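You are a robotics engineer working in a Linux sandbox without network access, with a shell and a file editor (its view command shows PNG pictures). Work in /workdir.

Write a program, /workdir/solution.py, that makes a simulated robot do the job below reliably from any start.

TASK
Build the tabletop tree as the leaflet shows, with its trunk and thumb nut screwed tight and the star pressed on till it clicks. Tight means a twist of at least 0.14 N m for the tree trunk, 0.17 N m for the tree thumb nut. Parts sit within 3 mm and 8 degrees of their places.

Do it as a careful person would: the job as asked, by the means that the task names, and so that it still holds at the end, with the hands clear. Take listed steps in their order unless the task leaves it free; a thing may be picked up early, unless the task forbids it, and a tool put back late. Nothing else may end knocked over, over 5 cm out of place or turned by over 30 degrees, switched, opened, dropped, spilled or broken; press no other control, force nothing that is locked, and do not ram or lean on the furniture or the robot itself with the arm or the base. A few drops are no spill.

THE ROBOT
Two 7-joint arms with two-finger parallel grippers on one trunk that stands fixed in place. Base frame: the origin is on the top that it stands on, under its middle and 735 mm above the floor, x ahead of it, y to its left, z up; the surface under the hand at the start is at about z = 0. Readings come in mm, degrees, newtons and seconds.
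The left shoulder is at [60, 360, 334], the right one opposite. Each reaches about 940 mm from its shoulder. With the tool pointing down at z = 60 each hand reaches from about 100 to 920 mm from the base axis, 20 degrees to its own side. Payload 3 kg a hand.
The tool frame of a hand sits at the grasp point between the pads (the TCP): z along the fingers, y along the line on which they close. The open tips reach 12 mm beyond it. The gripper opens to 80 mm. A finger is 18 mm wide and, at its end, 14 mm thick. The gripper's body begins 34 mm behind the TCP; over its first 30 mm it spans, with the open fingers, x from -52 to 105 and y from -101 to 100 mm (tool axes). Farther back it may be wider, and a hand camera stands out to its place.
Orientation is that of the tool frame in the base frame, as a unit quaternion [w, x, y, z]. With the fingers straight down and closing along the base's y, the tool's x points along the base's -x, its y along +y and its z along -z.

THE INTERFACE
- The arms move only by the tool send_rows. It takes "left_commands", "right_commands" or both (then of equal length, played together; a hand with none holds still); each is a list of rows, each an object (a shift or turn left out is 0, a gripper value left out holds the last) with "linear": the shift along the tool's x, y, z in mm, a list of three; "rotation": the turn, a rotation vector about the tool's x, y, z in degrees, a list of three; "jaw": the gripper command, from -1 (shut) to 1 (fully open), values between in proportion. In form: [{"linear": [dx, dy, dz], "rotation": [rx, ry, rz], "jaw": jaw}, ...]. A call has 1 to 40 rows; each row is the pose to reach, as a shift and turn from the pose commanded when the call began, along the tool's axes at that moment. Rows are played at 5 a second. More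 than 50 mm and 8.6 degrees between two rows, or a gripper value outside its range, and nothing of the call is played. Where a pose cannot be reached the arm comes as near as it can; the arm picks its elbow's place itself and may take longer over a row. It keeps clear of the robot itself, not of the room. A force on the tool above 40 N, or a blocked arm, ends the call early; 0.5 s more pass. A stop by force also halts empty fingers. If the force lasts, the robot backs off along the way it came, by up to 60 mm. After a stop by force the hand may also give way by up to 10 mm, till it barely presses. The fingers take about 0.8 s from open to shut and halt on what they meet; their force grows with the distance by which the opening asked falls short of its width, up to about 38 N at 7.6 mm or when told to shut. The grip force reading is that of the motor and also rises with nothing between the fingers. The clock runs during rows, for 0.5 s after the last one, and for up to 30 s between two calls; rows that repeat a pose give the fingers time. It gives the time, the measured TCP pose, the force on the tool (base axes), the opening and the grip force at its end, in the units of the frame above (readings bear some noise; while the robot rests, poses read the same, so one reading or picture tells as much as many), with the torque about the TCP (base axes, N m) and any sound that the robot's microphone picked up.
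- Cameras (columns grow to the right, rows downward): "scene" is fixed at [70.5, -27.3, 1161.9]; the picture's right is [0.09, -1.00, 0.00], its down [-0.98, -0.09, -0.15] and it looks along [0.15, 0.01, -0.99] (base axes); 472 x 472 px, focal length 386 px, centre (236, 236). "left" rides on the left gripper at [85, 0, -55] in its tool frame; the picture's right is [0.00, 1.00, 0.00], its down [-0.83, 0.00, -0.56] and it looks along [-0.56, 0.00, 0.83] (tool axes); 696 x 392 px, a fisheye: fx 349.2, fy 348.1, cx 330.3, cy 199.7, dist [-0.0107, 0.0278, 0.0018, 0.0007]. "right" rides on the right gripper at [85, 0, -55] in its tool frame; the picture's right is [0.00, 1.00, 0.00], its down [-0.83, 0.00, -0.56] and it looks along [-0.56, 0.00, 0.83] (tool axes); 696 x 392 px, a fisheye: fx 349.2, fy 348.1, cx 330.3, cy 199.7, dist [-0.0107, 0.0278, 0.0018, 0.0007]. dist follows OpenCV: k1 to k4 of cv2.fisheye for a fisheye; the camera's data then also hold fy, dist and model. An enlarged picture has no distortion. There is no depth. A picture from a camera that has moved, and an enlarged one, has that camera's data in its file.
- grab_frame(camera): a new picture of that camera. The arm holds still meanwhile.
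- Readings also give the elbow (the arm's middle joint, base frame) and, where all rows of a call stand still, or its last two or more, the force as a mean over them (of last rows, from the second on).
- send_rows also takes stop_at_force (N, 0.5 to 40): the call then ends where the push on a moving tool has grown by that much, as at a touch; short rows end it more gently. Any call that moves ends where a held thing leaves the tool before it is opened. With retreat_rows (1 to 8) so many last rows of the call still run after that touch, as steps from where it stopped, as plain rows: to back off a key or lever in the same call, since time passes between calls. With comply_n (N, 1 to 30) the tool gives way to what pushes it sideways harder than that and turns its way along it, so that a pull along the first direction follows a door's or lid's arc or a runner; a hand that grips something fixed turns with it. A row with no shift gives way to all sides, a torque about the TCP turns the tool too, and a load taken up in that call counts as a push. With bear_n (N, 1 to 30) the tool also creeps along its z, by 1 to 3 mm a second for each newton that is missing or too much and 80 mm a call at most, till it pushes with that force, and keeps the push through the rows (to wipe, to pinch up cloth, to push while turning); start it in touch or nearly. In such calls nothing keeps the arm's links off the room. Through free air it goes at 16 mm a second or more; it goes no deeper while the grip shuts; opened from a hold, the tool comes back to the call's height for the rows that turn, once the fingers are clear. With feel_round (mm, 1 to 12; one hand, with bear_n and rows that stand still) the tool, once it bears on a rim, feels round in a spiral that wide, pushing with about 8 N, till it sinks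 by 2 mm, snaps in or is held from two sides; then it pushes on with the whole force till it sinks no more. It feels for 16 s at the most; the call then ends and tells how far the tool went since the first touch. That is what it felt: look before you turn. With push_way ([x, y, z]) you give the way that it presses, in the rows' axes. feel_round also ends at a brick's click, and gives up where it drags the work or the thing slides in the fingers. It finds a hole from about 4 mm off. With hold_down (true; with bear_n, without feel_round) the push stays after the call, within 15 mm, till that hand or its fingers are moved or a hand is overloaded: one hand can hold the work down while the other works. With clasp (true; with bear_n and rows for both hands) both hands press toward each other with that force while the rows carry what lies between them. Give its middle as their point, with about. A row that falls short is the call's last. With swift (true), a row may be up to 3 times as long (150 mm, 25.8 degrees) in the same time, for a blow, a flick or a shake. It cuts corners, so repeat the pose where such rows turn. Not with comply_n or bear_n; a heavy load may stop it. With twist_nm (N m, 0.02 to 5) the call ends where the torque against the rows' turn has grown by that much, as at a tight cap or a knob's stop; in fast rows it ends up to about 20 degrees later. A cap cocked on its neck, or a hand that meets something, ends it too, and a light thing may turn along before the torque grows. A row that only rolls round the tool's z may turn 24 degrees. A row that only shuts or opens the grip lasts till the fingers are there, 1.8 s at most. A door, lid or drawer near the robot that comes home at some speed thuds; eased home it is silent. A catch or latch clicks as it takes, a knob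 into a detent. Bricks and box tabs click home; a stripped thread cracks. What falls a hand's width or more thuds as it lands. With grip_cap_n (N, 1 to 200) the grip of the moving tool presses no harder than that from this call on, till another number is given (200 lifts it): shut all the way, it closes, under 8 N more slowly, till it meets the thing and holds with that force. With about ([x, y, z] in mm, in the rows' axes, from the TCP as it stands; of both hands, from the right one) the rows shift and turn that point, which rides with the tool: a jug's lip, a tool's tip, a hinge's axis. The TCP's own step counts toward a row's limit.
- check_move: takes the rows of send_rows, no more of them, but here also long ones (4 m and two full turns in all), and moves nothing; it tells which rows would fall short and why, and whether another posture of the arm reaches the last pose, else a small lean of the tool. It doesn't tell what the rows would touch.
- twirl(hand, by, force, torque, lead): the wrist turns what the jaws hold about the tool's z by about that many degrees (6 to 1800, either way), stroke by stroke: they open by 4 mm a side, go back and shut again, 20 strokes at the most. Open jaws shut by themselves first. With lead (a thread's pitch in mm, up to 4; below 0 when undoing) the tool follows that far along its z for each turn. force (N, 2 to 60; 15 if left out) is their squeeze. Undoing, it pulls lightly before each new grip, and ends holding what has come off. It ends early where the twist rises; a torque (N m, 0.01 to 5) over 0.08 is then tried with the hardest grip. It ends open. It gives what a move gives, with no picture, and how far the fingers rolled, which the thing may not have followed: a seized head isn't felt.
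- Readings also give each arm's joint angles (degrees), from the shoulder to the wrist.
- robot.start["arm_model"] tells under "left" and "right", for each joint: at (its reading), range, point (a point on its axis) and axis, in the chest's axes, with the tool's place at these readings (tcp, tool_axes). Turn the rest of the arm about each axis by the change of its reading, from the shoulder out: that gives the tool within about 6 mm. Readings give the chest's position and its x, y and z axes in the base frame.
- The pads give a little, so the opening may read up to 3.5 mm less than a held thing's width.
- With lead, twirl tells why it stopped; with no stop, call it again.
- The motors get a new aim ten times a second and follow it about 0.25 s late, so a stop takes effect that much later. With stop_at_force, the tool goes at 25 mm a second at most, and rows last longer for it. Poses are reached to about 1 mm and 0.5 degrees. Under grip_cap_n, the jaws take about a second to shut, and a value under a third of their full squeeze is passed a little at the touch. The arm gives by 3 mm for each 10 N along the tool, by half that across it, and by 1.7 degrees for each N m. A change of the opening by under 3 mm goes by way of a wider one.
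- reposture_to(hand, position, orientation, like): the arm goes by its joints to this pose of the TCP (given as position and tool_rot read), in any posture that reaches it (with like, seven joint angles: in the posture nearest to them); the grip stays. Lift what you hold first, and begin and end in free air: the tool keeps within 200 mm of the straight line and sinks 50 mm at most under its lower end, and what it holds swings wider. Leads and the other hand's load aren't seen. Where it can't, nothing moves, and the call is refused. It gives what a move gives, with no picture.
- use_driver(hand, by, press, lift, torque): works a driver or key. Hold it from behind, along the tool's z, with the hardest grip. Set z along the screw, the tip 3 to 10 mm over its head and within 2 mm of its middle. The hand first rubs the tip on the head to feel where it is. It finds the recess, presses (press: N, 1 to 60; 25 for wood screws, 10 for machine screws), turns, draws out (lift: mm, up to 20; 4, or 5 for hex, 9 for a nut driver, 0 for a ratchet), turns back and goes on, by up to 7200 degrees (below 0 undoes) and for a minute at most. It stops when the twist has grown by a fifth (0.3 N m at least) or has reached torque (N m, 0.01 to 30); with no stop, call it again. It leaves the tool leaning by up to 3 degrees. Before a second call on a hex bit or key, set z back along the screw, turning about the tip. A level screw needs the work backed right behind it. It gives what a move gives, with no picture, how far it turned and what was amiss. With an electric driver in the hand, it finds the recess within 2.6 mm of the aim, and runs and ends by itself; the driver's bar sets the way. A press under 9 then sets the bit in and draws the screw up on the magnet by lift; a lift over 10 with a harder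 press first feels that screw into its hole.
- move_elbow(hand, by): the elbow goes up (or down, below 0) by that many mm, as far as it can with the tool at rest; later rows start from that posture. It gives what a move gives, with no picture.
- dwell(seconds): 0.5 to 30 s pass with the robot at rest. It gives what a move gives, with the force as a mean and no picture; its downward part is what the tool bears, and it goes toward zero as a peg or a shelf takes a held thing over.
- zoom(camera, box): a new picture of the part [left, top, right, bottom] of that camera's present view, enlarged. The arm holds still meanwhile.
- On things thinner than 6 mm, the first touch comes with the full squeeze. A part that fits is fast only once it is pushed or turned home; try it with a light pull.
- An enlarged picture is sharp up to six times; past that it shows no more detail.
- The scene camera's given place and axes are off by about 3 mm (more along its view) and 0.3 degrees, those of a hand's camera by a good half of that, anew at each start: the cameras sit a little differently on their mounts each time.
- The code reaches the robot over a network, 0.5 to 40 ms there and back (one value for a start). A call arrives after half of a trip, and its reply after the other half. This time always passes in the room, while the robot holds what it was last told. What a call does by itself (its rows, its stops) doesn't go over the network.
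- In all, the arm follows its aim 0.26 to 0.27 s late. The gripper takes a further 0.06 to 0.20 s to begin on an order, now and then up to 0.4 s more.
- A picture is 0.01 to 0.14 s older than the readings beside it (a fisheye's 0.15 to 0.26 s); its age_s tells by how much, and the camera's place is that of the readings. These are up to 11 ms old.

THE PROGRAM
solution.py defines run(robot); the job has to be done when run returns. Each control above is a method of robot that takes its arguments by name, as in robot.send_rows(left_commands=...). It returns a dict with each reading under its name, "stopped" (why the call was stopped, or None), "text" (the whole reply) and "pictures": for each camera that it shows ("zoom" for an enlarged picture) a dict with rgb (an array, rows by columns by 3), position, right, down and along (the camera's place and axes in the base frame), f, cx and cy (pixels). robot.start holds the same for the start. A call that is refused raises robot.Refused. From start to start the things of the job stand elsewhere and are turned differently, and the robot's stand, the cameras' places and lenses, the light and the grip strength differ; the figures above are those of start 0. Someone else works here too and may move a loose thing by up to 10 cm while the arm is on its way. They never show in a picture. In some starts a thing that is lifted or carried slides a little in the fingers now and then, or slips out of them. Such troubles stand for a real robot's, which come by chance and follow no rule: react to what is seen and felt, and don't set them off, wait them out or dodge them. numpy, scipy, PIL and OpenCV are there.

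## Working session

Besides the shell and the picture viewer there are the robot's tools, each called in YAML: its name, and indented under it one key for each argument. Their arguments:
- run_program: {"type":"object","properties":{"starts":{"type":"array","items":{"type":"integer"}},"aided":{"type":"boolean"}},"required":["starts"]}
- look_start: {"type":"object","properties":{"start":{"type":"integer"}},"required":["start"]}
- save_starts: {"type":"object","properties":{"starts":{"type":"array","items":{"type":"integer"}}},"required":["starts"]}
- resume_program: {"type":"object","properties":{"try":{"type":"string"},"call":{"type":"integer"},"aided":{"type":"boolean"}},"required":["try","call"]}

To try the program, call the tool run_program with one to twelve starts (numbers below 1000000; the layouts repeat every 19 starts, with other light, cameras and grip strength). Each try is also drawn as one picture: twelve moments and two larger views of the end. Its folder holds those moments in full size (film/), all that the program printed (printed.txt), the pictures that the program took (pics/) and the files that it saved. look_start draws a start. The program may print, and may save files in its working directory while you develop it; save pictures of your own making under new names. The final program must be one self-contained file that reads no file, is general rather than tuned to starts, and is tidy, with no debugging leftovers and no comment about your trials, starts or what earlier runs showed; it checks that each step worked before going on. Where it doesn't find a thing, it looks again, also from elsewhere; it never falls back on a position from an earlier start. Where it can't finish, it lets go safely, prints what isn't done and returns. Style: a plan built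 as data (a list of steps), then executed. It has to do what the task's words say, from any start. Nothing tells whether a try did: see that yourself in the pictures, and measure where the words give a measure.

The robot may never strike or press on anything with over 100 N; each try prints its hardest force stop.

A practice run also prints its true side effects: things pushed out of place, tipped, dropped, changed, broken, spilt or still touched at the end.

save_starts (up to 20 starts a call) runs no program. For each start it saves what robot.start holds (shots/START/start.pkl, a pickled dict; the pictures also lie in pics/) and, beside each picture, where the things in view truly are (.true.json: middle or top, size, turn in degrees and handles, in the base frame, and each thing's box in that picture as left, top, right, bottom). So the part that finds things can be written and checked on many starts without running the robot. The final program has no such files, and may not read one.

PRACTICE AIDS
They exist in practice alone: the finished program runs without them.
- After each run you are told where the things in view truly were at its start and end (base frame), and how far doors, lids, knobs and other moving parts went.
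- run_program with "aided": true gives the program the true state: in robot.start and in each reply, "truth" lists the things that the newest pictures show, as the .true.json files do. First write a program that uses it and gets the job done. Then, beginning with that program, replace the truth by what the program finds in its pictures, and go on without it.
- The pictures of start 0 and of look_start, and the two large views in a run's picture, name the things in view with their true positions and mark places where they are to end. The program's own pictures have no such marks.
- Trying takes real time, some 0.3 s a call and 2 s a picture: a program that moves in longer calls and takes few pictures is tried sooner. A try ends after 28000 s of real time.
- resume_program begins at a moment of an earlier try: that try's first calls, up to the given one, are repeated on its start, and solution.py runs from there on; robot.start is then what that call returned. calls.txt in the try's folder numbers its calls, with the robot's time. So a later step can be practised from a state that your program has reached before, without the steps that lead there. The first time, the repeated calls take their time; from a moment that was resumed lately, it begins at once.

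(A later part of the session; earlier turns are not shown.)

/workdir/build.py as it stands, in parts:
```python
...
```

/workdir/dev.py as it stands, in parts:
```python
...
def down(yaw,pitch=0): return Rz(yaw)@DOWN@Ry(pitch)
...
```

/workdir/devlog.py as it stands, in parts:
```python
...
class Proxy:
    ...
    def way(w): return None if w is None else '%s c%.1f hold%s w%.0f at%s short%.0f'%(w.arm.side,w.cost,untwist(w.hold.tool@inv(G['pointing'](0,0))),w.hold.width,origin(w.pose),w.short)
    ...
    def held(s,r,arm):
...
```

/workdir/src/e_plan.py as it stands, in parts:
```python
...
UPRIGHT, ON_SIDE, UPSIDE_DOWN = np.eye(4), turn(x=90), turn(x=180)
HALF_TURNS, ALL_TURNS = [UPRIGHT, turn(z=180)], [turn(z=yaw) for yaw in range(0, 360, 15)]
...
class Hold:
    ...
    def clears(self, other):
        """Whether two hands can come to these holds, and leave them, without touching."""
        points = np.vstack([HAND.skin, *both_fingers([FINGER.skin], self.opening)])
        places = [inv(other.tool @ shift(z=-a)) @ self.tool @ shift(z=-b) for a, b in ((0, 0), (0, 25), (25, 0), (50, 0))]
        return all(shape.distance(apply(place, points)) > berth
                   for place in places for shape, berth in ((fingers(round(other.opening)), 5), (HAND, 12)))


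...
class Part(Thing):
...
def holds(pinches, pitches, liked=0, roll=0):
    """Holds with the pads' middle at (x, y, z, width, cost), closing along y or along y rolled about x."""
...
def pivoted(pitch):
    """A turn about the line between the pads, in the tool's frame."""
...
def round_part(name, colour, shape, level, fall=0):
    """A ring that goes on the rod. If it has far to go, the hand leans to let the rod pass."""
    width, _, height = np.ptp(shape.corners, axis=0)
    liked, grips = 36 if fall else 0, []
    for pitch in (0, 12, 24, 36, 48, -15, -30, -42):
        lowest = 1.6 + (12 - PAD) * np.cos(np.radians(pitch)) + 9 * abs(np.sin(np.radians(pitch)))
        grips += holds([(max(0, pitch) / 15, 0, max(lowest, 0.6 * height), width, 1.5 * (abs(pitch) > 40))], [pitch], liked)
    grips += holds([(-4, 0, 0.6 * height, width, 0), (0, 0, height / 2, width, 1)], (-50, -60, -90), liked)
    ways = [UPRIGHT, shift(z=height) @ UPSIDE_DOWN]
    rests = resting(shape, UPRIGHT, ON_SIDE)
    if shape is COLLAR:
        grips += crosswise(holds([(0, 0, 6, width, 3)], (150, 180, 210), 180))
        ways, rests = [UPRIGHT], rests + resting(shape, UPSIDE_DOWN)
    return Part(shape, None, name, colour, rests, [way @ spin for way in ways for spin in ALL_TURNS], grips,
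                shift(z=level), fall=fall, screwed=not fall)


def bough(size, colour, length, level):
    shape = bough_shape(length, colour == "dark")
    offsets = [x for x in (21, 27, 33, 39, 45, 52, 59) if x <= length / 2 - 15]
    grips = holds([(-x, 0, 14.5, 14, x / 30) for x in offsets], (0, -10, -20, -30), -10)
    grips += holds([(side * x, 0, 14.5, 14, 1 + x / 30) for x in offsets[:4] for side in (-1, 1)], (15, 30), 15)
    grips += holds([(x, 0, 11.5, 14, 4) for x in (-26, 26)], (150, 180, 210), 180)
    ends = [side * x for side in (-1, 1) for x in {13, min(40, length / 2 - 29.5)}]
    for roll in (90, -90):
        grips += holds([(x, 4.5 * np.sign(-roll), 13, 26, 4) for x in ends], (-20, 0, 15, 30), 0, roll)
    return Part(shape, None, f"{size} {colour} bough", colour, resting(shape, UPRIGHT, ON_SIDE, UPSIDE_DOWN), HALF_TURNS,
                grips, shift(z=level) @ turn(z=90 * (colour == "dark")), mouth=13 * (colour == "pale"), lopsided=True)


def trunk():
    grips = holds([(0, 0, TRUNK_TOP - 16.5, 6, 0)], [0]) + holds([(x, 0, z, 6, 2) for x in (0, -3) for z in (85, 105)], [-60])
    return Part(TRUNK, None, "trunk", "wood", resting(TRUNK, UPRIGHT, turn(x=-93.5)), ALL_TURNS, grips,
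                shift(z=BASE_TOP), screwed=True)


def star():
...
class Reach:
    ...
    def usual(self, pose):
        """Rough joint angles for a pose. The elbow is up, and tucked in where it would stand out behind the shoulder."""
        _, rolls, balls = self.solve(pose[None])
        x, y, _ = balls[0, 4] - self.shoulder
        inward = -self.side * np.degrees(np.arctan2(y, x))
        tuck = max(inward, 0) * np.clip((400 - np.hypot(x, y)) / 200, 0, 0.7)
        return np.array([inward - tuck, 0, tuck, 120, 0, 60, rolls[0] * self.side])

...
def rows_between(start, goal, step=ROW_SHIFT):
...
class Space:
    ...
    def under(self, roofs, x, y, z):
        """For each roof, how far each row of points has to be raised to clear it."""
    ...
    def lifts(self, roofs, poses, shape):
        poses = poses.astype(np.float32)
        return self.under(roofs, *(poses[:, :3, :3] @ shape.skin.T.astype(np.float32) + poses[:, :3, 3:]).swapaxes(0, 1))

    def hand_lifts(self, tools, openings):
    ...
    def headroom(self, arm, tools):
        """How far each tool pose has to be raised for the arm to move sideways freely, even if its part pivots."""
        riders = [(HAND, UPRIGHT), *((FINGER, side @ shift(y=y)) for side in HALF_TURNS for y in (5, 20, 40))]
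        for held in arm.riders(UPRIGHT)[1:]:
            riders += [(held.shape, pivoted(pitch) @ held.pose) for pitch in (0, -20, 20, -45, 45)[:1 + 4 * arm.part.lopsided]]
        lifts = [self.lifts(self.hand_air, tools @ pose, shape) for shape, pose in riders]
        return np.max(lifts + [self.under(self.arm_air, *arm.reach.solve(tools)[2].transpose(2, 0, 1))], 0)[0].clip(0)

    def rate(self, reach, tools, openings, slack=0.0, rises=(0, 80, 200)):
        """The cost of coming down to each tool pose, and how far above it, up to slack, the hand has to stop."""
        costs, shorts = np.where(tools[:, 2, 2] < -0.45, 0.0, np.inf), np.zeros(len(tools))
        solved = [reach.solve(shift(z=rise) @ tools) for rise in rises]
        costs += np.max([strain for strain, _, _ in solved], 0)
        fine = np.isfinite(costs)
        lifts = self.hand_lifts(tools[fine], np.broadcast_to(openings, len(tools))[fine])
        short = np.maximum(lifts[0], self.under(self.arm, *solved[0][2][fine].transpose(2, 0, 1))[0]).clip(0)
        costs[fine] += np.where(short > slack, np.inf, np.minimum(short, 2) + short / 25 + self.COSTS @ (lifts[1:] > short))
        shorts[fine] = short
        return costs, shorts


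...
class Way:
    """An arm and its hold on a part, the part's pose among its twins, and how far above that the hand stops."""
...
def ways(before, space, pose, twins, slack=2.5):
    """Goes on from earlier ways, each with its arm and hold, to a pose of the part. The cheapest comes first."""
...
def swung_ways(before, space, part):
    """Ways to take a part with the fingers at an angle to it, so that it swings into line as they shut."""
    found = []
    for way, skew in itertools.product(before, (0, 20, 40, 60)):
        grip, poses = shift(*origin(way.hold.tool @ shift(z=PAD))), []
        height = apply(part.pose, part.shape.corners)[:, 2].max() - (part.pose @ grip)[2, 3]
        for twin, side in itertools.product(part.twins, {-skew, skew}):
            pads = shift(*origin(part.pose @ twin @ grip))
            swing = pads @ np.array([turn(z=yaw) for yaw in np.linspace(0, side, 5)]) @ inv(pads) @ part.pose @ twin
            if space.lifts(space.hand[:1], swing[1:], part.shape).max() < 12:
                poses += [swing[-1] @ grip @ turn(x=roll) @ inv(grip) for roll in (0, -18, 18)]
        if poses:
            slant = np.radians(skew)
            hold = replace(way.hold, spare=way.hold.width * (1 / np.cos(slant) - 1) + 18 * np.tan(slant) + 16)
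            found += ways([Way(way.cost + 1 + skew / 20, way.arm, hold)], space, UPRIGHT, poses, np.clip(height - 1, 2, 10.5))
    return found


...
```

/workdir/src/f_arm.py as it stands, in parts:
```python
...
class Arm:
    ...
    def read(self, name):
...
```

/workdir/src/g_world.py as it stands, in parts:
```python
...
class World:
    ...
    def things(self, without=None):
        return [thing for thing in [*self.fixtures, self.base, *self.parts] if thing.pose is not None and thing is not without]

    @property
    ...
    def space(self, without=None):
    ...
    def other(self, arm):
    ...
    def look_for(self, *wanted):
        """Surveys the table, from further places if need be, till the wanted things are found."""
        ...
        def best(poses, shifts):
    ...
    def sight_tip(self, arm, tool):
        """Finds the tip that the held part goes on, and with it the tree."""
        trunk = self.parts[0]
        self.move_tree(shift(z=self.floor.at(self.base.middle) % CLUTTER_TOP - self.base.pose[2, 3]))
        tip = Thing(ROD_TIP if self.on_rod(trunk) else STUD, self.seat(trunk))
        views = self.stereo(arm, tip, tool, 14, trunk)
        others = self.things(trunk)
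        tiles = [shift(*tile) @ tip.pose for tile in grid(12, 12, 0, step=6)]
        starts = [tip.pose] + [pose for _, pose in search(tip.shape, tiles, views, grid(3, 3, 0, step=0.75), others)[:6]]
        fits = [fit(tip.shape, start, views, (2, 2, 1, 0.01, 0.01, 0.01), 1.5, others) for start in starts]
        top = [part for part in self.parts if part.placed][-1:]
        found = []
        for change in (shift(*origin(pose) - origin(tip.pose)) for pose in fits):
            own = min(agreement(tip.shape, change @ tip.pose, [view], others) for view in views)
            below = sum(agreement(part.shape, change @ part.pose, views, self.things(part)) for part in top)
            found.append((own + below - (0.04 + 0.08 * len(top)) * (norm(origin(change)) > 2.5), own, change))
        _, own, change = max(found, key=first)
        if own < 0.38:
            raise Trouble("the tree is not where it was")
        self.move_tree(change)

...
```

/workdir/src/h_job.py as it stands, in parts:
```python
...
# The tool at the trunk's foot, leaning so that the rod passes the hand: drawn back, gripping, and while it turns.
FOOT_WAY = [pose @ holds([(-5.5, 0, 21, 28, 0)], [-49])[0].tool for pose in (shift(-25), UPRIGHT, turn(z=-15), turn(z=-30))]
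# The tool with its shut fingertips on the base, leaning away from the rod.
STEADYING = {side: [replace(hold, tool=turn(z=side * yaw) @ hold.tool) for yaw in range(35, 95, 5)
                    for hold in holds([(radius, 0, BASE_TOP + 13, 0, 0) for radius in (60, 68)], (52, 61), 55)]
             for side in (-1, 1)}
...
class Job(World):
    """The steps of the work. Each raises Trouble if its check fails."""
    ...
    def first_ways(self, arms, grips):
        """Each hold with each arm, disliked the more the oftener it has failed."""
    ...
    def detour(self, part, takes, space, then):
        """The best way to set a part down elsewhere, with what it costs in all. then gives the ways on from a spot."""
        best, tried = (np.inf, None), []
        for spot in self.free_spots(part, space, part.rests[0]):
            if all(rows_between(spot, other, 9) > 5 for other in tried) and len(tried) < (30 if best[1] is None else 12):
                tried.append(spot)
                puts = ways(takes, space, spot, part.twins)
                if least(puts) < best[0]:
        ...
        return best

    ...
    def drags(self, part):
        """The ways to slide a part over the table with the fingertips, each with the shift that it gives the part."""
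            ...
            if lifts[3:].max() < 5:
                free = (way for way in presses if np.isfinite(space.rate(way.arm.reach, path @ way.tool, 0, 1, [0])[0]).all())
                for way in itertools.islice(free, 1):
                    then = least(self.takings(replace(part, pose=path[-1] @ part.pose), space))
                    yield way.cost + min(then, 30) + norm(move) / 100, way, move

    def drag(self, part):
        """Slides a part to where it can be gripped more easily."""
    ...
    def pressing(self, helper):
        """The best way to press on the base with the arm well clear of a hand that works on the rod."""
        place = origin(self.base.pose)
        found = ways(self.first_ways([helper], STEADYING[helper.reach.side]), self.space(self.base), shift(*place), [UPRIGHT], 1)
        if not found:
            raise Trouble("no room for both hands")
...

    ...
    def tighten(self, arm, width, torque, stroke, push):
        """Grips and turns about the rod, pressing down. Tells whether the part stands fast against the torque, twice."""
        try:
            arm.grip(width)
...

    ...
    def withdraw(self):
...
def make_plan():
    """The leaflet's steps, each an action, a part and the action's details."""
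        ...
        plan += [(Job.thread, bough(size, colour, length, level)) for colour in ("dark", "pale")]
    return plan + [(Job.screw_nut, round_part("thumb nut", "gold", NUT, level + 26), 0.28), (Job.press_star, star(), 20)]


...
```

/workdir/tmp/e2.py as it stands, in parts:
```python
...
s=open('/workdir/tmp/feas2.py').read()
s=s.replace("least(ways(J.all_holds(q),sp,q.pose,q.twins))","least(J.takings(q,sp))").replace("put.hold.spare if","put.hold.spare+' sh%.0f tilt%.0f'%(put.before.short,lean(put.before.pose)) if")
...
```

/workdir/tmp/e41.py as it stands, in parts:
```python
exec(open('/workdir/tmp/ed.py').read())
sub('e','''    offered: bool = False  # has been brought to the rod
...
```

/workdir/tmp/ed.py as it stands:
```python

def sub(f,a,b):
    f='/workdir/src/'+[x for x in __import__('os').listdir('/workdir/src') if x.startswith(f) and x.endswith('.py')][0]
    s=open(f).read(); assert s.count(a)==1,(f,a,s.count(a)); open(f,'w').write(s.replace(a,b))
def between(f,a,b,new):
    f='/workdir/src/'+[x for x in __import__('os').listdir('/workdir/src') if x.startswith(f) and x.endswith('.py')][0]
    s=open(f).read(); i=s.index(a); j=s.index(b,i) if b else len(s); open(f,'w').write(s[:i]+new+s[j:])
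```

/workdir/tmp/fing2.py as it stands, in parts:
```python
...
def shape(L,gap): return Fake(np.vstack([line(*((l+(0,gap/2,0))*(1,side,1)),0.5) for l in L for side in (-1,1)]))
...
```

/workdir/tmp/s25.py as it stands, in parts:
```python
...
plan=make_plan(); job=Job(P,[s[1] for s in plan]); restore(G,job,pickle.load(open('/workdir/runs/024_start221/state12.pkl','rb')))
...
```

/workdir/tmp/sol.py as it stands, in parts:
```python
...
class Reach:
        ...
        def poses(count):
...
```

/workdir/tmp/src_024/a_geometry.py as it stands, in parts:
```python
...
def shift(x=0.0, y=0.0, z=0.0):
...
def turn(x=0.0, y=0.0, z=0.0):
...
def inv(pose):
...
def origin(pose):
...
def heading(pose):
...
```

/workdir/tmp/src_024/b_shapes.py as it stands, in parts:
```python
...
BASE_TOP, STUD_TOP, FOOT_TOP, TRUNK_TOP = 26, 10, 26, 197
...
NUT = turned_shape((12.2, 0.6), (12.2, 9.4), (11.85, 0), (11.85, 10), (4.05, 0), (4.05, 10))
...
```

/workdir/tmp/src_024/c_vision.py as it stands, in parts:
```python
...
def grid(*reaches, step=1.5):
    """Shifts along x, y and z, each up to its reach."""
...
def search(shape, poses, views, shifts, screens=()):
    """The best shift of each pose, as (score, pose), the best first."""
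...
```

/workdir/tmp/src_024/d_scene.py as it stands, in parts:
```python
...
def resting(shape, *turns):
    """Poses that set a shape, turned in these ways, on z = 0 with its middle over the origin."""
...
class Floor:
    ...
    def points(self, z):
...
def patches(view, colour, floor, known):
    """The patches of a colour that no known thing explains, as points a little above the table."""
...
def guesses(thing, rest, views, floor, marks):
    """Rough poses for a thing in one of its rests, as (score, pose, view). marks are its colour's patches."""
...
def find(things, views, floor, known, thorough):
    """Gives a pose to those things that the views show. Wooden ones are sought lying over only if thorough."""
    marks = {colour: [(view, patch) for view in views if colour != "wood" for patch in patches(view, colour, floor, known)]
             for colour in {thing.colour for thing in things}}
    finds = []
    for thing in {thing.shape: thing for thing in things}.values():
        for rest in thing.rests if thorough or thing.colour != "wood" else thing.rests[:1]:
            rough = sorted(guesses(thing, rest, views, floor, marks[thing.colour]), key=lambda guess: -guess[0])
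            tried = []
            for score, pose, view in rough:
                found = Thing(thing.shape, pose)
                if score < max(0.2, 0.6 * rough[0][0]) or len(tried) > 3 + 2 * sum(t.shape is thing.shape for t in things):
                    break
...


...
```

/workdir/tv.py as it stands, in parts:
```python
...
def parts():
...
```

```bash
cd /workdir && cp -r src tmp/src_pre_tidy && cat > tmp/e42.py <<'E'
exec(open('/workdir/tmp/ed.py').read())
sub('d','''    marks = {colour: [(view, patch) for view in views if colour != "wood" for patch in patches(view, colour, floor, known)]
             for colour in {thing.colour for thing in things}}
    finds = []
    for thing in {thing.shape: thing for thing in things}.values():
        for rest in thing.rests if thorough or thing.colour != "wood" else thing.rests[:1]:
            rough = sorted(guesses(thing, rest, views, floor, marks[thing.colour]), key=lambda guess: -guess[0])
''','''    marks = {colour: [(view, patch) for view in views for patch in patches(view, colour, floor, known)]
             for colour in {thing.colour for thing in things} - {"wood"}}
    finds, counts = [], collections.Counter(thing.shape for thing in things)
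    for thing in {thing.shape: thing for thing in things}.values():
        for rest in thing.rests if thorough or thing.colour != "wood" else thing.rests[:1]:
            rough = sorted(guesses(thing, rest, views, floor, marks.get(thing.colour, [])), key=lambda guess: -guess[0])
''')
sub('d','3 + 2 * sum(t.shape is thing.shape for t in things):','3 + 2 * counts[thing.shape]:')
sub('e','''        places = [inv(other.tool @ shift(z=-a)) @ self.tool @ shift(z=-b) for a, b in ((0, 0), (0, 25), (25, 0), (50, 0))]
''','''        places = [inv(other.tool @ shift(z=-a)) @ self.tool @ shift(z=-b)
                  for a, b in ((0, 0), (0, 25), (25, 0), (50, 0))]
''')
sub('e','''        grips += holds([(max(0, pitch) / 15, 0, max(lowest, 0.6 * height), width, 1.5 * (abs(pitch) > 40))], [pitch], liked)
''','''        pinch = (max(0, pitch) / 15, 0, max(lowest, 0.6 * height), width, 1.5 * (abs(pitch) > 40))
        grips += holds([pinch], [pitch], liked)
''')
sub('e','''    return Part(shape, None, f"{size} {colour} bough", colour, resting(shape, UPRIGHT, ON_SIDE, UPSIDE_DOWN), HALF_TURNS,
                grips, shift(z=level) @ turn(z=90 * (colour == "dark")), mouth=13 * (colour == "pale"), lopsided=True)
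''','''    rests, seat = resting(shape, UPRIGHT, ON_SIDE, UPSIDE_DOWN), shift(z=level) @ turn(z=90 * (colour == "dark"))
    return Part(shape, None, f"{size} {colour} bough", colour, rests, HALF_TURNS, grips, seat,
                mouth=13 * (colour == "pale"), lopsided=True)
''')
sub('e','''    grips = holds([(0, 0, TRUNK_TOP - 16.5, 6, 0)], [0]) + holds([(x, 0, z, 6, 2) for x in (0, -3) for z in (85, 105)], [-60])
''','''    grips = holds([(0, 0, TRUNK_TOP - 16.5, 6, 0)], [0])
    grips += holds([(x, 0, z, 6, 2) for x in (0, -3) for z in (85, 105)], [-60])
''')
sub('e','"""Rough joint angles for a pose. The elbow is up, and tucked in where it would stand out behind the shoulder."""','"""Rough joint angles for a pose. The elbow is up, and tucked in where it would stand out at the back."""')
sub('e','''        return self.under(roofs, *(poses[:, :3, :3] @ shape.skin.T.astype(np.float32) + poses[:, :3, 3:]).swapaxes(0, 1))
''','''        points = poses[:, :3, :3] @ shape.skin.T.astype(np.float32) + poses[:, :3, 3:]
        return self.under(roofs, *points.swapaxes(0, 1))
''')
sub('e','''            riders += [(held.shape, pivoted(pitch) @ held.pose) for pitch in (0, -20, 20, -45, 45)[:1 + 4 * arm.part.lopsided]]
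''','''            pitches = (0, -20, 20, -45, 45) if arm.part.lopsided else [0]
            riders += [(held.shape, pivoted(pitch) @ held.pose) for pitch in pitches]
''')
sub('e','''        costs[fine] += np.where(short > slack, np.inf, np.minimum(short, 2) + short / 25 + self.COSTS @ (lifts[1:] > short))
''','''        crowding = self.COSTS @ (lifts[1:] > short)
        costs[fine] += np.where(short > slack, np.inf, np.minimum(short, 2) + short / 25 + crowding)
''')
sub('e','''            found += ways([Way(way.cost + 1 + skew / 20, way.arm, hold)], space, UPRIGHT, poses, np.clip(height - 1, 2, 10.5))
''','''            skewed = Way(way.cost + 1 + skew / 20, way.arm, hold)
            found += ways([skewed], space, UPRIGHT, poses, np.clip(height - 1, 2, 10.5))
''')
sub('g','''        return [thing for thing in [*self.fixtures, self.base, *self.parts] if thing.pose is not None and thing is not without]
''','''        everything = [*self.fixtures, self.base, *self.parts]
        return [thing for thing in everything if thing.pose is not None and thing is not without]
''')
sub('g','''        starts = [tip.pose] + [pose for _, pose in search(tip.shape, tiles, views, grid(3, 3, 0, step=0.75), others)[:6]]
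''','''        rough = search(tip.shape, tiles, views, grid(3, 3, 0, step=0.75), others)
        starts = [tip.pose] + [pose for _, pose in rough[:6]]
''')
sub('h','''FOOT_WAY = [pose @ holds([(-5.5, 0, 21, 28, 0)], [-49])[0].tool for pose in (shift(-25), UPRIGHT, turn(z=-15), turn(z=-30))]
''','''FOOT_WAY = [pose @ holds([(-5.5, 0, 21, 28, 0)], [-49])[0].tool
            for pose in (shift(-25), UPRIGHT, turn(z=-15), turn(z=-30))]
''')
sub('h','''            if all(rows_between(spot, other, 9) > 5 for other in tried) and len(tried) < (30 if best[1] is None else 12):
''','''            if len(tried) < (12 if best[1] else 30) and all(rows_between(spot, other, 9) > 5 for other in tried):
''')
sub('h','''                free = (way for way in presses if np.isfinite(space.rate(way.arm.reach, path @ way.tool, 0, 1, [0])[0]).all())
''','''                free = (way for way in presses
                        if np.isfinite(space.rate(way.arm.reach, path @ way.tool, 0, 1, [0])[0]).all())
''')
sub('h','''        place = origin(self.base.pose)
        found = ways(self.first_ways([helper], STEADYING[helper.reach.side]), self.space(self.base), shift(*place), [UPRIGHT], 1)
''','''        place, presses = origin(self.base.pose), self.first_ways([helper], STEADYING[helper.reach.side])
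        found = ways(presses, self.space(self.base), shift(*place), [UPRIGHT], 1)
''')
sub('h','"""Grips and turns about the rod, pressing down. Tells whether the part stands fast against the torque, twice."""','"""Grips and turns about the rod, pressing down. Tells whether the part withstands the torque, twice."""')
sub('h','''    return plan + [(Job.screw_nut, round_part("thumb nut", "gold", NUT, level + 26), 0.28), (Job.press_star, star(), 20)]
''','''    plan.append((Job.screw_nut, round_part("thumb nut", "gold", NUT, level + 26), 0.28))
    plan.append((Job.press_star, star(), 20))
    return plan
''')
E
python3 tmp/e42.py && awk 'length>120 {print FILENAME":"FNR": "$0}' src/*.py; python3 build.py final; python3 tmp/unused.py; cat tmp/mock_17.txt; cat tw.py; cat tmp/s25.py; cat devlog.py
```

```text
2130 lines
unused def run
unused local locate view
undefined set()
exec(open('/workdir/tv.py').read().replace('[a-e]','[a-z]'))
st=pickle.load(open('shots/0/start.pkl','rb'))
class Rb: start=st
def world(s):
    plan=make_plan(); J=Job(Rb(),[p[1] for p in plan]); P,base,leaf,F=layout(s)
    for a,b in zip(J.parts,P): a.pose=b.pose
    J.base.pose=base.pose; J.fixtures.append(leaf); J.floor=F
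    return J
def recs(d):
    f=open(d+'/rec.pkl','rb'); st=pickle.load(f); R=[]
    try:
        while 1: R.append(pickle.load(f))
    except EOFError: return st,R
class Run:
    def __init__(s,d,state=None):
        s.d=d; s.st,s.R=recs(d); s.C=camsof(s.st)
        S=s.S=pickle.load(open(sorted(glob.glob(d+'/state*.pkl'),key=os.path.getmtime)[-1] if state is None else f'{d}/state{state}.pkl','rb'))
        for h,(f,w) in zip(('left','right'),S['fix']): s.C[h].fix,s.C[h].wood=f,w
        s.pic=dict(zip([i for i,r in enumerate(s.R,1) if r[0]=='zoom'],sorted(glob.glob(d+'/pics/*_zoom.png'),key=lambda f:int(os.path.basename(f).split('_')[0]))))
    def view(s,i):
        h=s.R[i-1][1]['camera']; r=next(x[2] for x in s.R[i-1::-1] if h+'_position' in x[2]); T=rd(r,h); v=View(loadpic(s.pic[i]),s.C[h],T,[Thing(fingers(round(r[h+'_finger_gap'])),T)]); v.truth={t['name']:t for t in s.R[i-1][2].get('truth') or []}; return v
    def recal(s):
        for h in s.C:
            ids=[i for i in s.pic if s.R[i-1][1]['camera']==h and s.R[i-1][1]['box'][1]==262][:2]
            a=Arm.__new__(Arm); a.camera=s.C[h]; it=iter(ids); a.zoom=lambda box:s.view(next(it)); a.calibrate()
        return s
def jobof(d,state):
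    import devlog
    class R0: start=pickle.load(open(f'runs/{d}/rec.pkl','rb'))
    plan=make_plan(); J=Job(R0(),[p[1] for p in plan]); devlog.restore(globals(),J,pickle.load(open(f'runs/{d}/state{state}.pkl','rb'))); return J
def sway(w): return None if w is None else '%s c%.1f hold%s w%.0f at%s yaw%.0f short%.0f'%(w.arm.side,w.cost,untwist(w.hold.tool@inv(pointing(0,0))).round(),w.hold.width,origin(w.pose).round(),heading(w.pose),w.short)
import pickle
now=P.start; P.start=pickle.load(open('/workdir/runs/024_start221/rec.pkl','rb'))
plan=make_plan(); job=Job(P,[s[1] for s in plan]); restore(G,job,pickle.load(open('/workdir/runs/024_start221/state12.pkl','rb')))
for a in job.arms: a.reading=now; a.aim=a.pose
a=job.arms[0]; a.part=job.parts[12]; a.part.pose=None; a.hold=Hold(twist([-27.4,0,17,0,-10,0])@pointing(0,0),14)
job.carry_out(*plan[12])
"""dev instrumentation: logs calls, truth errors, saves states for resume, replay records"""
import numpy as np, pickle, time, os, json, traceback, functools, sys
np.set_printoptions(precision=1,suppress=True,linewidth=200)
class Abort(BaseException): pass
class Proxy:
    def __init__(s,robot,log):
        s.r=robot; s.start=robot.start; s.Refused=robot.Refused; s.n=0; s.log=log; s.truth=robot.start.get('truth') or []; s.t=robot.start.get('t'); s.hook=None
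        s.rec=open('rec.pkl','wb'); pickle.dump(robot.start,s.rec)
    def __getattr__(s,name):
        def f(**k):
            if os.path.exists('/workdir/tmp/abort') or os.path.exists('/workdir/tmp/abort%d'%os.getpid()): raise Abort()
            if s.hook: s.hook(name,k)
            s.n+=1
            try: r=getattr(s.r,name)(**k)
            except s.Refused as e:
                s.log('  #%d %s REFUSED %s'%(s.n,name,e)); pickle.dump((name,k,str(e)),s.rec); raise
            pickle.dump((name,k,{a:b for a,b in r.items() if a!='pictures'}),s.rec); s.rec.flush()
            if name=='zoom': s.truth=r.get('truth') or []
            s.t=r.get('t',s.t)
            h=k.get('hand') or ('left' if 'left_commands' in k else 'right' if 'right_commands' in k else None)
            ex=' | '.join(l for l in r['text'].split('\n') if not l.startswith(('left_','right_','chest','t:','left ','right ')) or 'out of reach' in l)
            o=' '.join('%s=%s'%(a[:5],b) for a,b in k.items() if not a.endswith('commands') and a not in('hand','push_way','position','orientation','like','hold_down'))
            if name in('dwell',): s.log('  #%d dwell'%s.n); return r
            ex=ex.replace('the force on the tool changed by as much as was asked','FORCE').replace("; the commanded pose now lies on the row's line, as far along as the tool got",'').replace('stopped in row','ST')
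            if h and h+'_position' in r:
                s.log('  #%d %s %s n%d %s p%s F%s Tz%.2f gap%.1f q%s %s'%(s.n,name[:5],h[0],len(k.get(h+'_commands',())),o or '',r[h+'_position'],r[h+'_wrist_force'],r[h+'_ft_torque'][2],r[h+'_finger_gap'],np.round(r[h+'_joint angles'][3:]).astype(int).tolist(),ex[:260]))
            else: s.log('  #%d %s %s %s'%(s.n,name,o,ex[:200] if name!='zoom' else ''))
            return r
        return f
def snapshot(job):
    return dict(parts=[(p.pose,p.placed) for p in job.parts],base=job.base.pose,fix=[(a.camera.fix,a.camera.wood) for a in job.arms],floor=job.floor and vars(job.floor),leaf=job.fixtures[3].pose if len(job.fixtures)>3 else None)
def restore(G,job,S):
    for p,(pose,pl) in zip(job.parts,S['parts']): p.pose,p.placed=pose,pl
    job.base.pose=S['base']
    for a,(f,w) in zip(job.arms,S['fix']): a.camera.fix,a.camera.wood=f,w
    job.floor=G['Floor'].__new__(G['Floor']); vars(job.floor).update(S['floor']); job.fixtures.append(G['Thing'](G['LEAFLET'],S['leaf']))
def instrument(G,P,log,cfg={}):
    Job,World,Arm=G['Job'],G['World'],G['Arm']; origin,heading,lean,inv,untwist=(G[k] for k in('origin','heading','lean','inv','untwist'))
    def terr(name,mid,pose):
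        T=[t for t in P.truth if t['name'].endswith(name)]
        if not T: return 'no truth'
        t=min(T,key=lambda t:np.linalg.norm(mid-t['centre']))
        return 'err %s yaw %.1f tilt %.1f/%s'%(mid-t['centre'],G['wrap'](heading(pose)-t['yaw'],180),lean(pose),t['tilt'])+(' tyaw %s'%t['yaw'] if name=='base' else '')
    def show(t): return '%s None'%t.name if t.pose is None else '%s %s y%.1f %s'%(t.name,t.middle,heading(t.pose),terr(t.name,t.middle,t.pose))
    def way(w): return None if w is None else '%s c%.1f hold%s w%.0f at%s short%.0f'%(w.arm.side,w.cost,untwist(w.hold.tool@inv(G['pointing'](0,0))),w.hold.width,origin(w.pose),w.short)
    def wrapm(C,name,after=None,before=None):
        if not hasattr(C,name): return
        f=getattr(C,name)
        @functools.wraps(f)
        def g(s,*a,**k):
            c=time.process_time()
            if before: before(s,*a,**k)
            try: r=f(s,*a,**k)
            except G['Trouble'] as e:
                log('%s TROUBLE %s'%(name,e)); raise
            if after: log('%s [cpu %.1f] %s'%(name,time.process_time()-c,after(s,r,*a,**k)))
            return r
        setattr(C,name,g)
    like=G['likeness']; last=[]
    def likeness(*a): r=like(*a); last.append(round(float(r),2)); return r
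    G['likeness']=likeness
    agr=G['agreement']; lasta=[]
    def agreement(*a): r=agr(*a); lasta.append(round(float(r),2)); return r
    G['agreement']=agreement
    wrapm(Arm,'calibrate',lambda s,r:'%s %s %s %s'%(s.side,r,untwist(s.camera.fix),lasta[-1]))
    wrapm(World,'look_for',lambda s,r,*a:' | '.join('%s %s'%(t.name,'None' if t.pose is None else np.round(t.middle)) for t in [s.base]+s.parts if not getattr(t,'placed',0)))
    wrapm(World,'sight',lambda s,r,arm,part,*a:show(part)+' like %s'%last[-3:])
    wrapm(World,'sight_tip',lambda s,r,*a:show(s.base)+' agr %s'%lasta[-2:]+' trunk '+terr('trunk',s.base.middle+[0,0,111.5],s.base.pose))
    prev=[None]
    def held(s,r,arm):
        t=arm.riders(arm.pose)[1]; return 'change %s %s agr %s'%(untwist(inv(prev[0])@arm.hold.tool),terr(arm.part.name,t.middle,t.pose),lasta[-2:])
    wrapm(World,'sight_held',held,lambda s,arm:prev.__setitem__(0,arm.hold.tool))
    wrapm(World,'watch',lambda s,r,arm:'%d skew %s agr %s'%(len(r),None if s.other(arm).skew is None else origin(s.other(arm).skew),lasta[-1:]))
    wrapm(Job,'sunk',lambda s,r,*a:str(r))
    wrapm(Job,'clear_around',lambda s,r,*a:'')
    wrapm(World,'find_tree',lambda s,r,*a:show(s.base))
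    wrapm(World,'check_top',lambda s,r,*a:'due %s'%s.due.name)
    wrapm(World,'find_on_rod',lambda s,r,part,*a:'%s %s miss %s like %s'%(r,show(part),untwist(inv(s.seat(part))@part.pose) if part.pose is not None else None,last[-2:]))
    wrapm(Job,'improve',lambda s,r,part:'%s: take %s / put %s'%(part.name,way(r[0]),way(r[1])))
    wrapm(Job,'take',lambda s,r,part,*a,**k:part.name)
    wrapm(Job,'enter',lambda s,r,arm:'%s peck %s'%(way(r),origin(r.pose)-origin(s.seat(arm.part))))
    wrapm(Job,'pressing',lambda s,r,*a:way(r))
    wrapm(Job,'regrip',lambda s,r,*a:way(r))
    wrapm(Job,'lower',lambda s,r,arm,tool,*a:'%s left %.1f'%(r,arm.pose[2,3]-tool[2,3]))
    wrapm(Job,'twist',lambda s,r,*a:'%.3f'%r)
    wrapm(Job,'hand_over',lambda s,r,*a:'',lambda s,*a:log('HANDOVER'))
    def step(s,action,part,*a):
        i=s.parts.index(part); log('STEP %d %s (after call %d)'%(i,part.name,P.n)); pickle.dump(snapshot(s),open('state%d.pkl'%i,'wb'))
        if i==cfg.get('stop'): raise Abort()
    wrapm(Job,'carry_out',lambda s,r,*a:str(r),step)
def main(G,robot,cfg):
    os.makedirs('/workdir/tmp/live',exist_ok=True)
    f=open('log.txt','w'); live=open('/workdir/tmp/live/%d_%d.txt'%(time.time()%100000,os.getpid()),'w'); t0=time.time(); P=None
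    def log(m):
        for o in (f,live): o.write('%4.0f %5.0f %s\n'%(time.time()-t0,P.t if P else 0,m)); o.flush()
    P=Proxy(robot,log); instrument(G,P,log,cfg)
    G['print']=lambda *a:(log('PRINT '+' '.join(map(str,a))),print(*a))
    try:
        if cfg.get('script'):
            D=dict(G); D.update(P=P,log=log,cfg=cfg,restore=restore,G=G); exec(cfg['script'],D)
        elif cfg.get('state'):
            plan=G['make_plan'](); job=G['Job'](P,[s[1] for s in plan])
            restore(G,job,pickle.load(open(cfg['state'],'rb')))
            while job.due and job.carry_out(*plan[job.parts.index(job.due)]): pass
            job.withdraw()
        else: G['_run'](P)
    except Abort: log('ABORT')
    except Exception: log(traceback.format_exc()); print(traceback.format_exc()[-600:])
    import resource; log('END cpu %.0f rss %.0f'%(time.process_time(),resource.getrusage(0).ru_maxrss/1000))
```

```bash
cd /workdir && cat > tmp/s27.py <<'E'
plan=make_plan(); job=Job(P,[s[1] for s in plan])
job.look_for(job.base,*job.parts)
for i in (2,4,12):
    p=job.parts[i]; a=p.middle; y=heading(p.pose)
    best=min(job.drags(p),key=first,default=None)
    log('DRAG %s from %s move %s'%(p.name,a,best and best[2]))
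    try: job.drag(p)
    except Trouble as t: log('T %s'%t)
    job.look_for(job.base,p)
    log('MOVED %s by %s yaw %.0f'%(p.name,p.pose is not None and p.middle-a,heading(p.pose)-y if p.pose is not None else 0))
job.withdraw()
E
sleep 45; cat tmp/mock_17.txt; python3 build.py script=tmp/s27.py
```

```text
layout 17
   move_elbow 144.23220713613506 move_elbow<raise_elbow<travel<set_down<relocate<g<fetch<bring<thread
    hand_over shortest dark bough [139.  63.   7.] [400.   0. 420.]
  sim 1196 calls 501 swings 120 cpu 93
   {'limit': -52, 'q6': 7, '-sink': -4, '-bow': -83, '-air': -4, '-hit': 0, 'wall': 97, 'arms': 195, '-miss': -20}
     limit (-52, 'glide<travel<set_down<relocate<g<fetch<bring<thread short pale bough j4')
     -miss (-20, 'glide<travel<stereo<<lambda><take<relocate<g<fetch<bring<thread short pale bough')
2136 lines
```

run_program:
  starts: [221]
  aided: true

```text
start 221: the program ran to its end; ended at 239 s after 167 calls; force stops 0; side effects: none; picture: runs/027_start221/film.png
truly, at the start (base frame, mm): tree collar middle [223.0, 186.0, 19.0], turned 44.0 degrees; longest dark bough middle [465.0, 370.0, 22.0], turned -115.0 degrees; longest pale bough middle [460.0, -225.0, 22.0], turned -90.0 degrees; wooden bead middle [458.0, 195.0, 16.0], turned 153.0 degrees; long dark bough middle [235.0, 59.0, 22.0], turned -174.0 degrees; long pale bough middle [340.0, -225.0, 22.0], turned -90.0 degrees; wooden bead middle [570.0, 299.0, 16.0], turned 152.0 degrees; short dark bough middle [311.0, 369.0, 22.0], turned 63.0 degrees; short pale bough middle [193.0, -55.0, 19.0], turned 59.0 degrees; wooden bead middle [290.0, -73.0, 16.0], turned 128.0 degrees; shortest dark bough middle [354.0, 242.0, 22.0], turned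 109.0 degrees; shortest pale bough middle [279.0, -252.0, 22.0], turned -25.0 degrees; tree trunk middle [540.0, -90.0, 108.0], turned -90.0 degrees; tree thumb nut middle [398.0, -111.0, 14.0], turned -9.0 degrees; tree star middle [270.0, -140.0, 45.0], turned -90.0 degrees; leaflet middle [684.0, 40.0, 142.0], turned -90.0 degrees
truly, at the end (base frame, mm): tree collar middle [223.0, 186.0, 19.0], turned 44.0 degrees; longest dark bough middle [446.0, 336.0, 22.0], turned -115.0 degrees; longest pale bough middle [460.0, -225.0, 22.0], turned -90.0 degrees; wooden bead middle [462.0, 192.0, 16.0], turned 151.0 degrees; long dark bough middle [235.0, 59.0, 22.0], turned -174.0 degrees; long pale bough middle [340.0, -225.0, 22.0], turned -90.0 degrees; wooden bead middle [570.0, 299.0, 16.0], turned 152.0 degrees; short dark bough middle [311.0, 369.0, 22.0], turned 63.0 degrees; short pale bough middle [193.0, -55.0, 19.0], turned 59.0 degrees; wooden bead middle [290.0, -73.0, 16.0], turned 128.0 degrees; shortest dark bough middle [354.0, 242.0, 22.0], turned 109.0 degrees; shortest pale bough middle [270.0, -270.0, 16.0], turned -25.0 degrees; tree trunk middle [540.0, -90.0, 108.0], turned -90.0 degrees; tree thumb nut middle [398.0, -111.0, 14.0], turned -9.0 degrees; tree star middle [270.0, -140.0, 45.0], turned -90.0 degrees
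```

```bash
cd /workdir && grep -n -E "DRAG|MOVED|bear_|stop_|T |TROUBLE" runs/027_start221/log.txt | cut -c1-260
```

```text
34:  52    25 DRAG longest dark bough from [464.7 369.6  22. ] move [-22.5 -39.    0. ]
48:  82    59   #42 send_ l n20 stop_=3 p[466.1, 367.9, 47.3] F[0.0, -0.9, 1.0] Tz-0.01 gap0.0 q[153, 2, 11, -47] ST 18 (left hand): FORCE
49:  88    62   #43 send_ l n11 bear_=6 p[444.0, 330.2, 47.4] F[1.2, 2.7, 5.2] Tz-0.01 gap0.0 q[157, 1, 9, -41] 
87: 137    97 MOVED longest dark bough by [-19.1 -33.2  -0. ] yaw -0
88: 139    97 DRAG bead from [458.6 194.5  16. ] move [ 22.5 -39.    0. ]
99: 158   118   #88 send_ r n20 stop_=3 p[458.1, 194.4, 35.1] F[-0.4, 0.7, 0.4] Tz0.03 gap0.0 q[94, -2, 39, -50] ST 17 (right hand): FORCE
100: 164   120   #89 send_ r n11 bear_=6 p[480.8, 155.8, 32.4] F[-0.6, -0.7, -0.5] Tz0.00 gap0.0 q[98, -2, 37, -53] 
140: 215   164 MOVED bead by [ 4.5 -3.5 -0. ] yaw -0
141: 225   164 DRAG shortest pale bough from [ 278.6 -252.    22. ] move [-22.5 -39.    0. ]
155: 257   206   #139 send_ l n20 stop_=3 p[278.2, -254.4, 47.2] F[-0.5, -0.3, 0.6] Tz-0.03 gap0.1 q[102, -4, 36, -62] ST 18 (left hand): FORCE
156: 261   209   #140 send_ l n11 bear_=6 p[255.3, -292.7, 43.4] F[0.2, 0.5, 1.2] Tz0.01 gap0.1 q[94, -4, 40, -59] 
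184: 287   234 MOVED shortest pale bough by [ -9.5 -18.   -6. ] yaw -180
```

View /workdir/runs/027_start221/film.png

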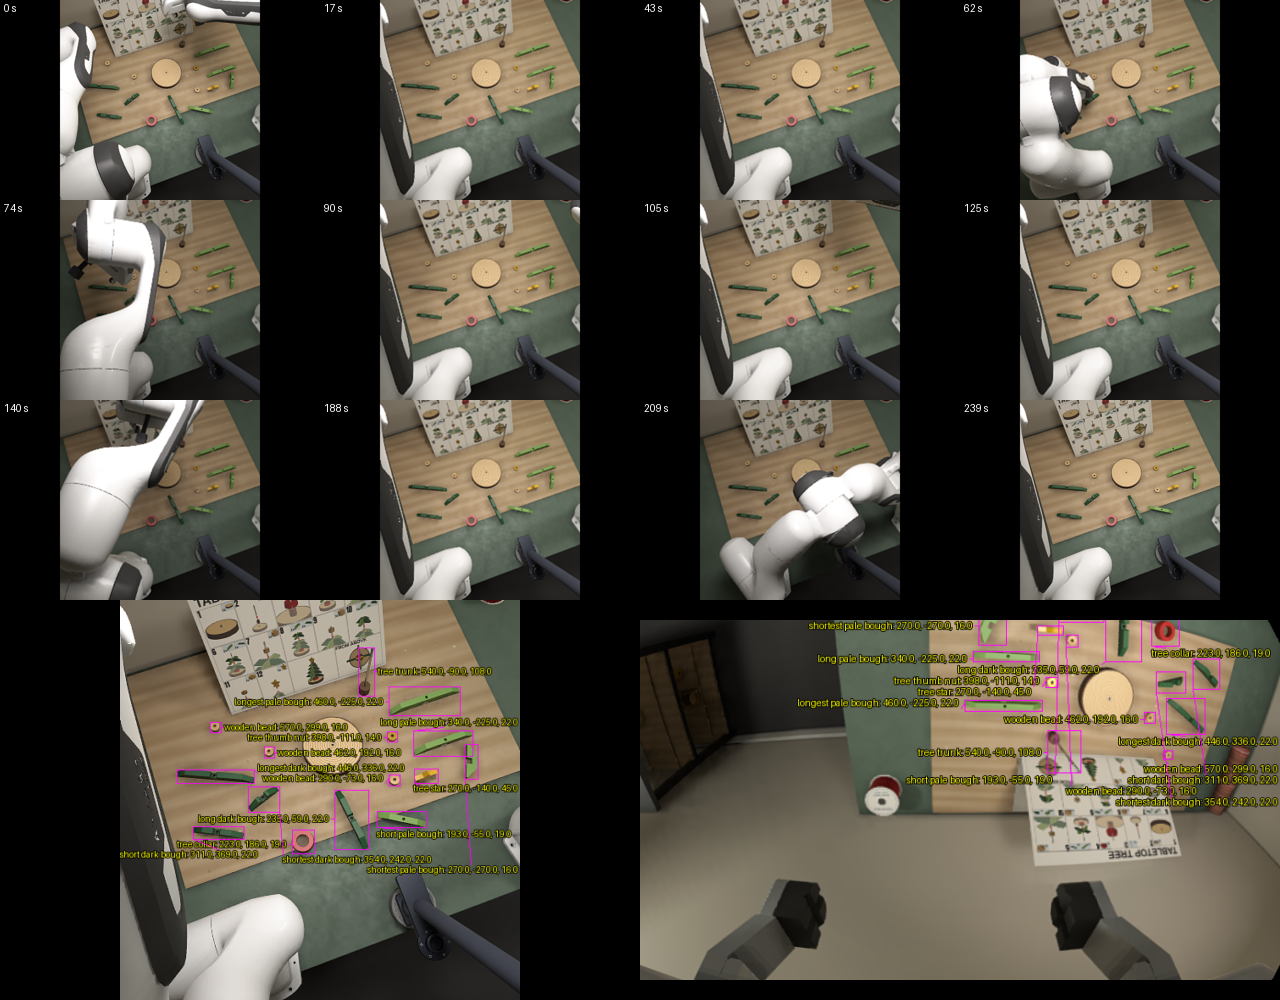

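```bash
cd /workdir && python3 build.py final && cp solution.py tmp/final_028.py && rm -rf tmp/src_028 && cp -r src tmp/src_028 && tail -n 25 solution.py
```

```text
2130 lines
                self.park(arm)


def make_plan():
    """The leaflet's steps, each an action, a part and the action's details."""
    plan = [(Job.screw_trunk, trunk(), 0.25), (Job.thread, round_part("collar", "red", COLLAR, BASE_TOP, fall=165))]
    for tier, (size, length) in enumerate([("longest", 190), ("long", 155), ("short", 120), ("shortest", 85)]):
        level = BASE_TOP + 28 + 40 * tier
        if tier:
            plan.append((Job.thread, round_part("bead", "wood", BEAD, level - 14, fall=110)))
        plan += [(Job.thread, bough(size, colour, length, level)) for colour in ("dark", "pale")]
    plan.append((Job.screw_nut, round_part("thumb nut", "gold", NUT, level + 26), 0.28))
    plan.append((Job.press_star, star(), 20))
    return plan


def run(robot):
    plan = make_plan()
    job = Job(robot, [part for _, part, *_ in plan])
    for _ in range(len(plan) + ATTEMPTS):
        if not job.due or not job.carry_out(*plan[job.parts.index(job.due)]):
            break
    job.withdraw()
    undone = [part.name for part in job.parts if not part.placed]
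    print("Not done: " + ", ".join(undone) if undone else "The tree is built.")
```

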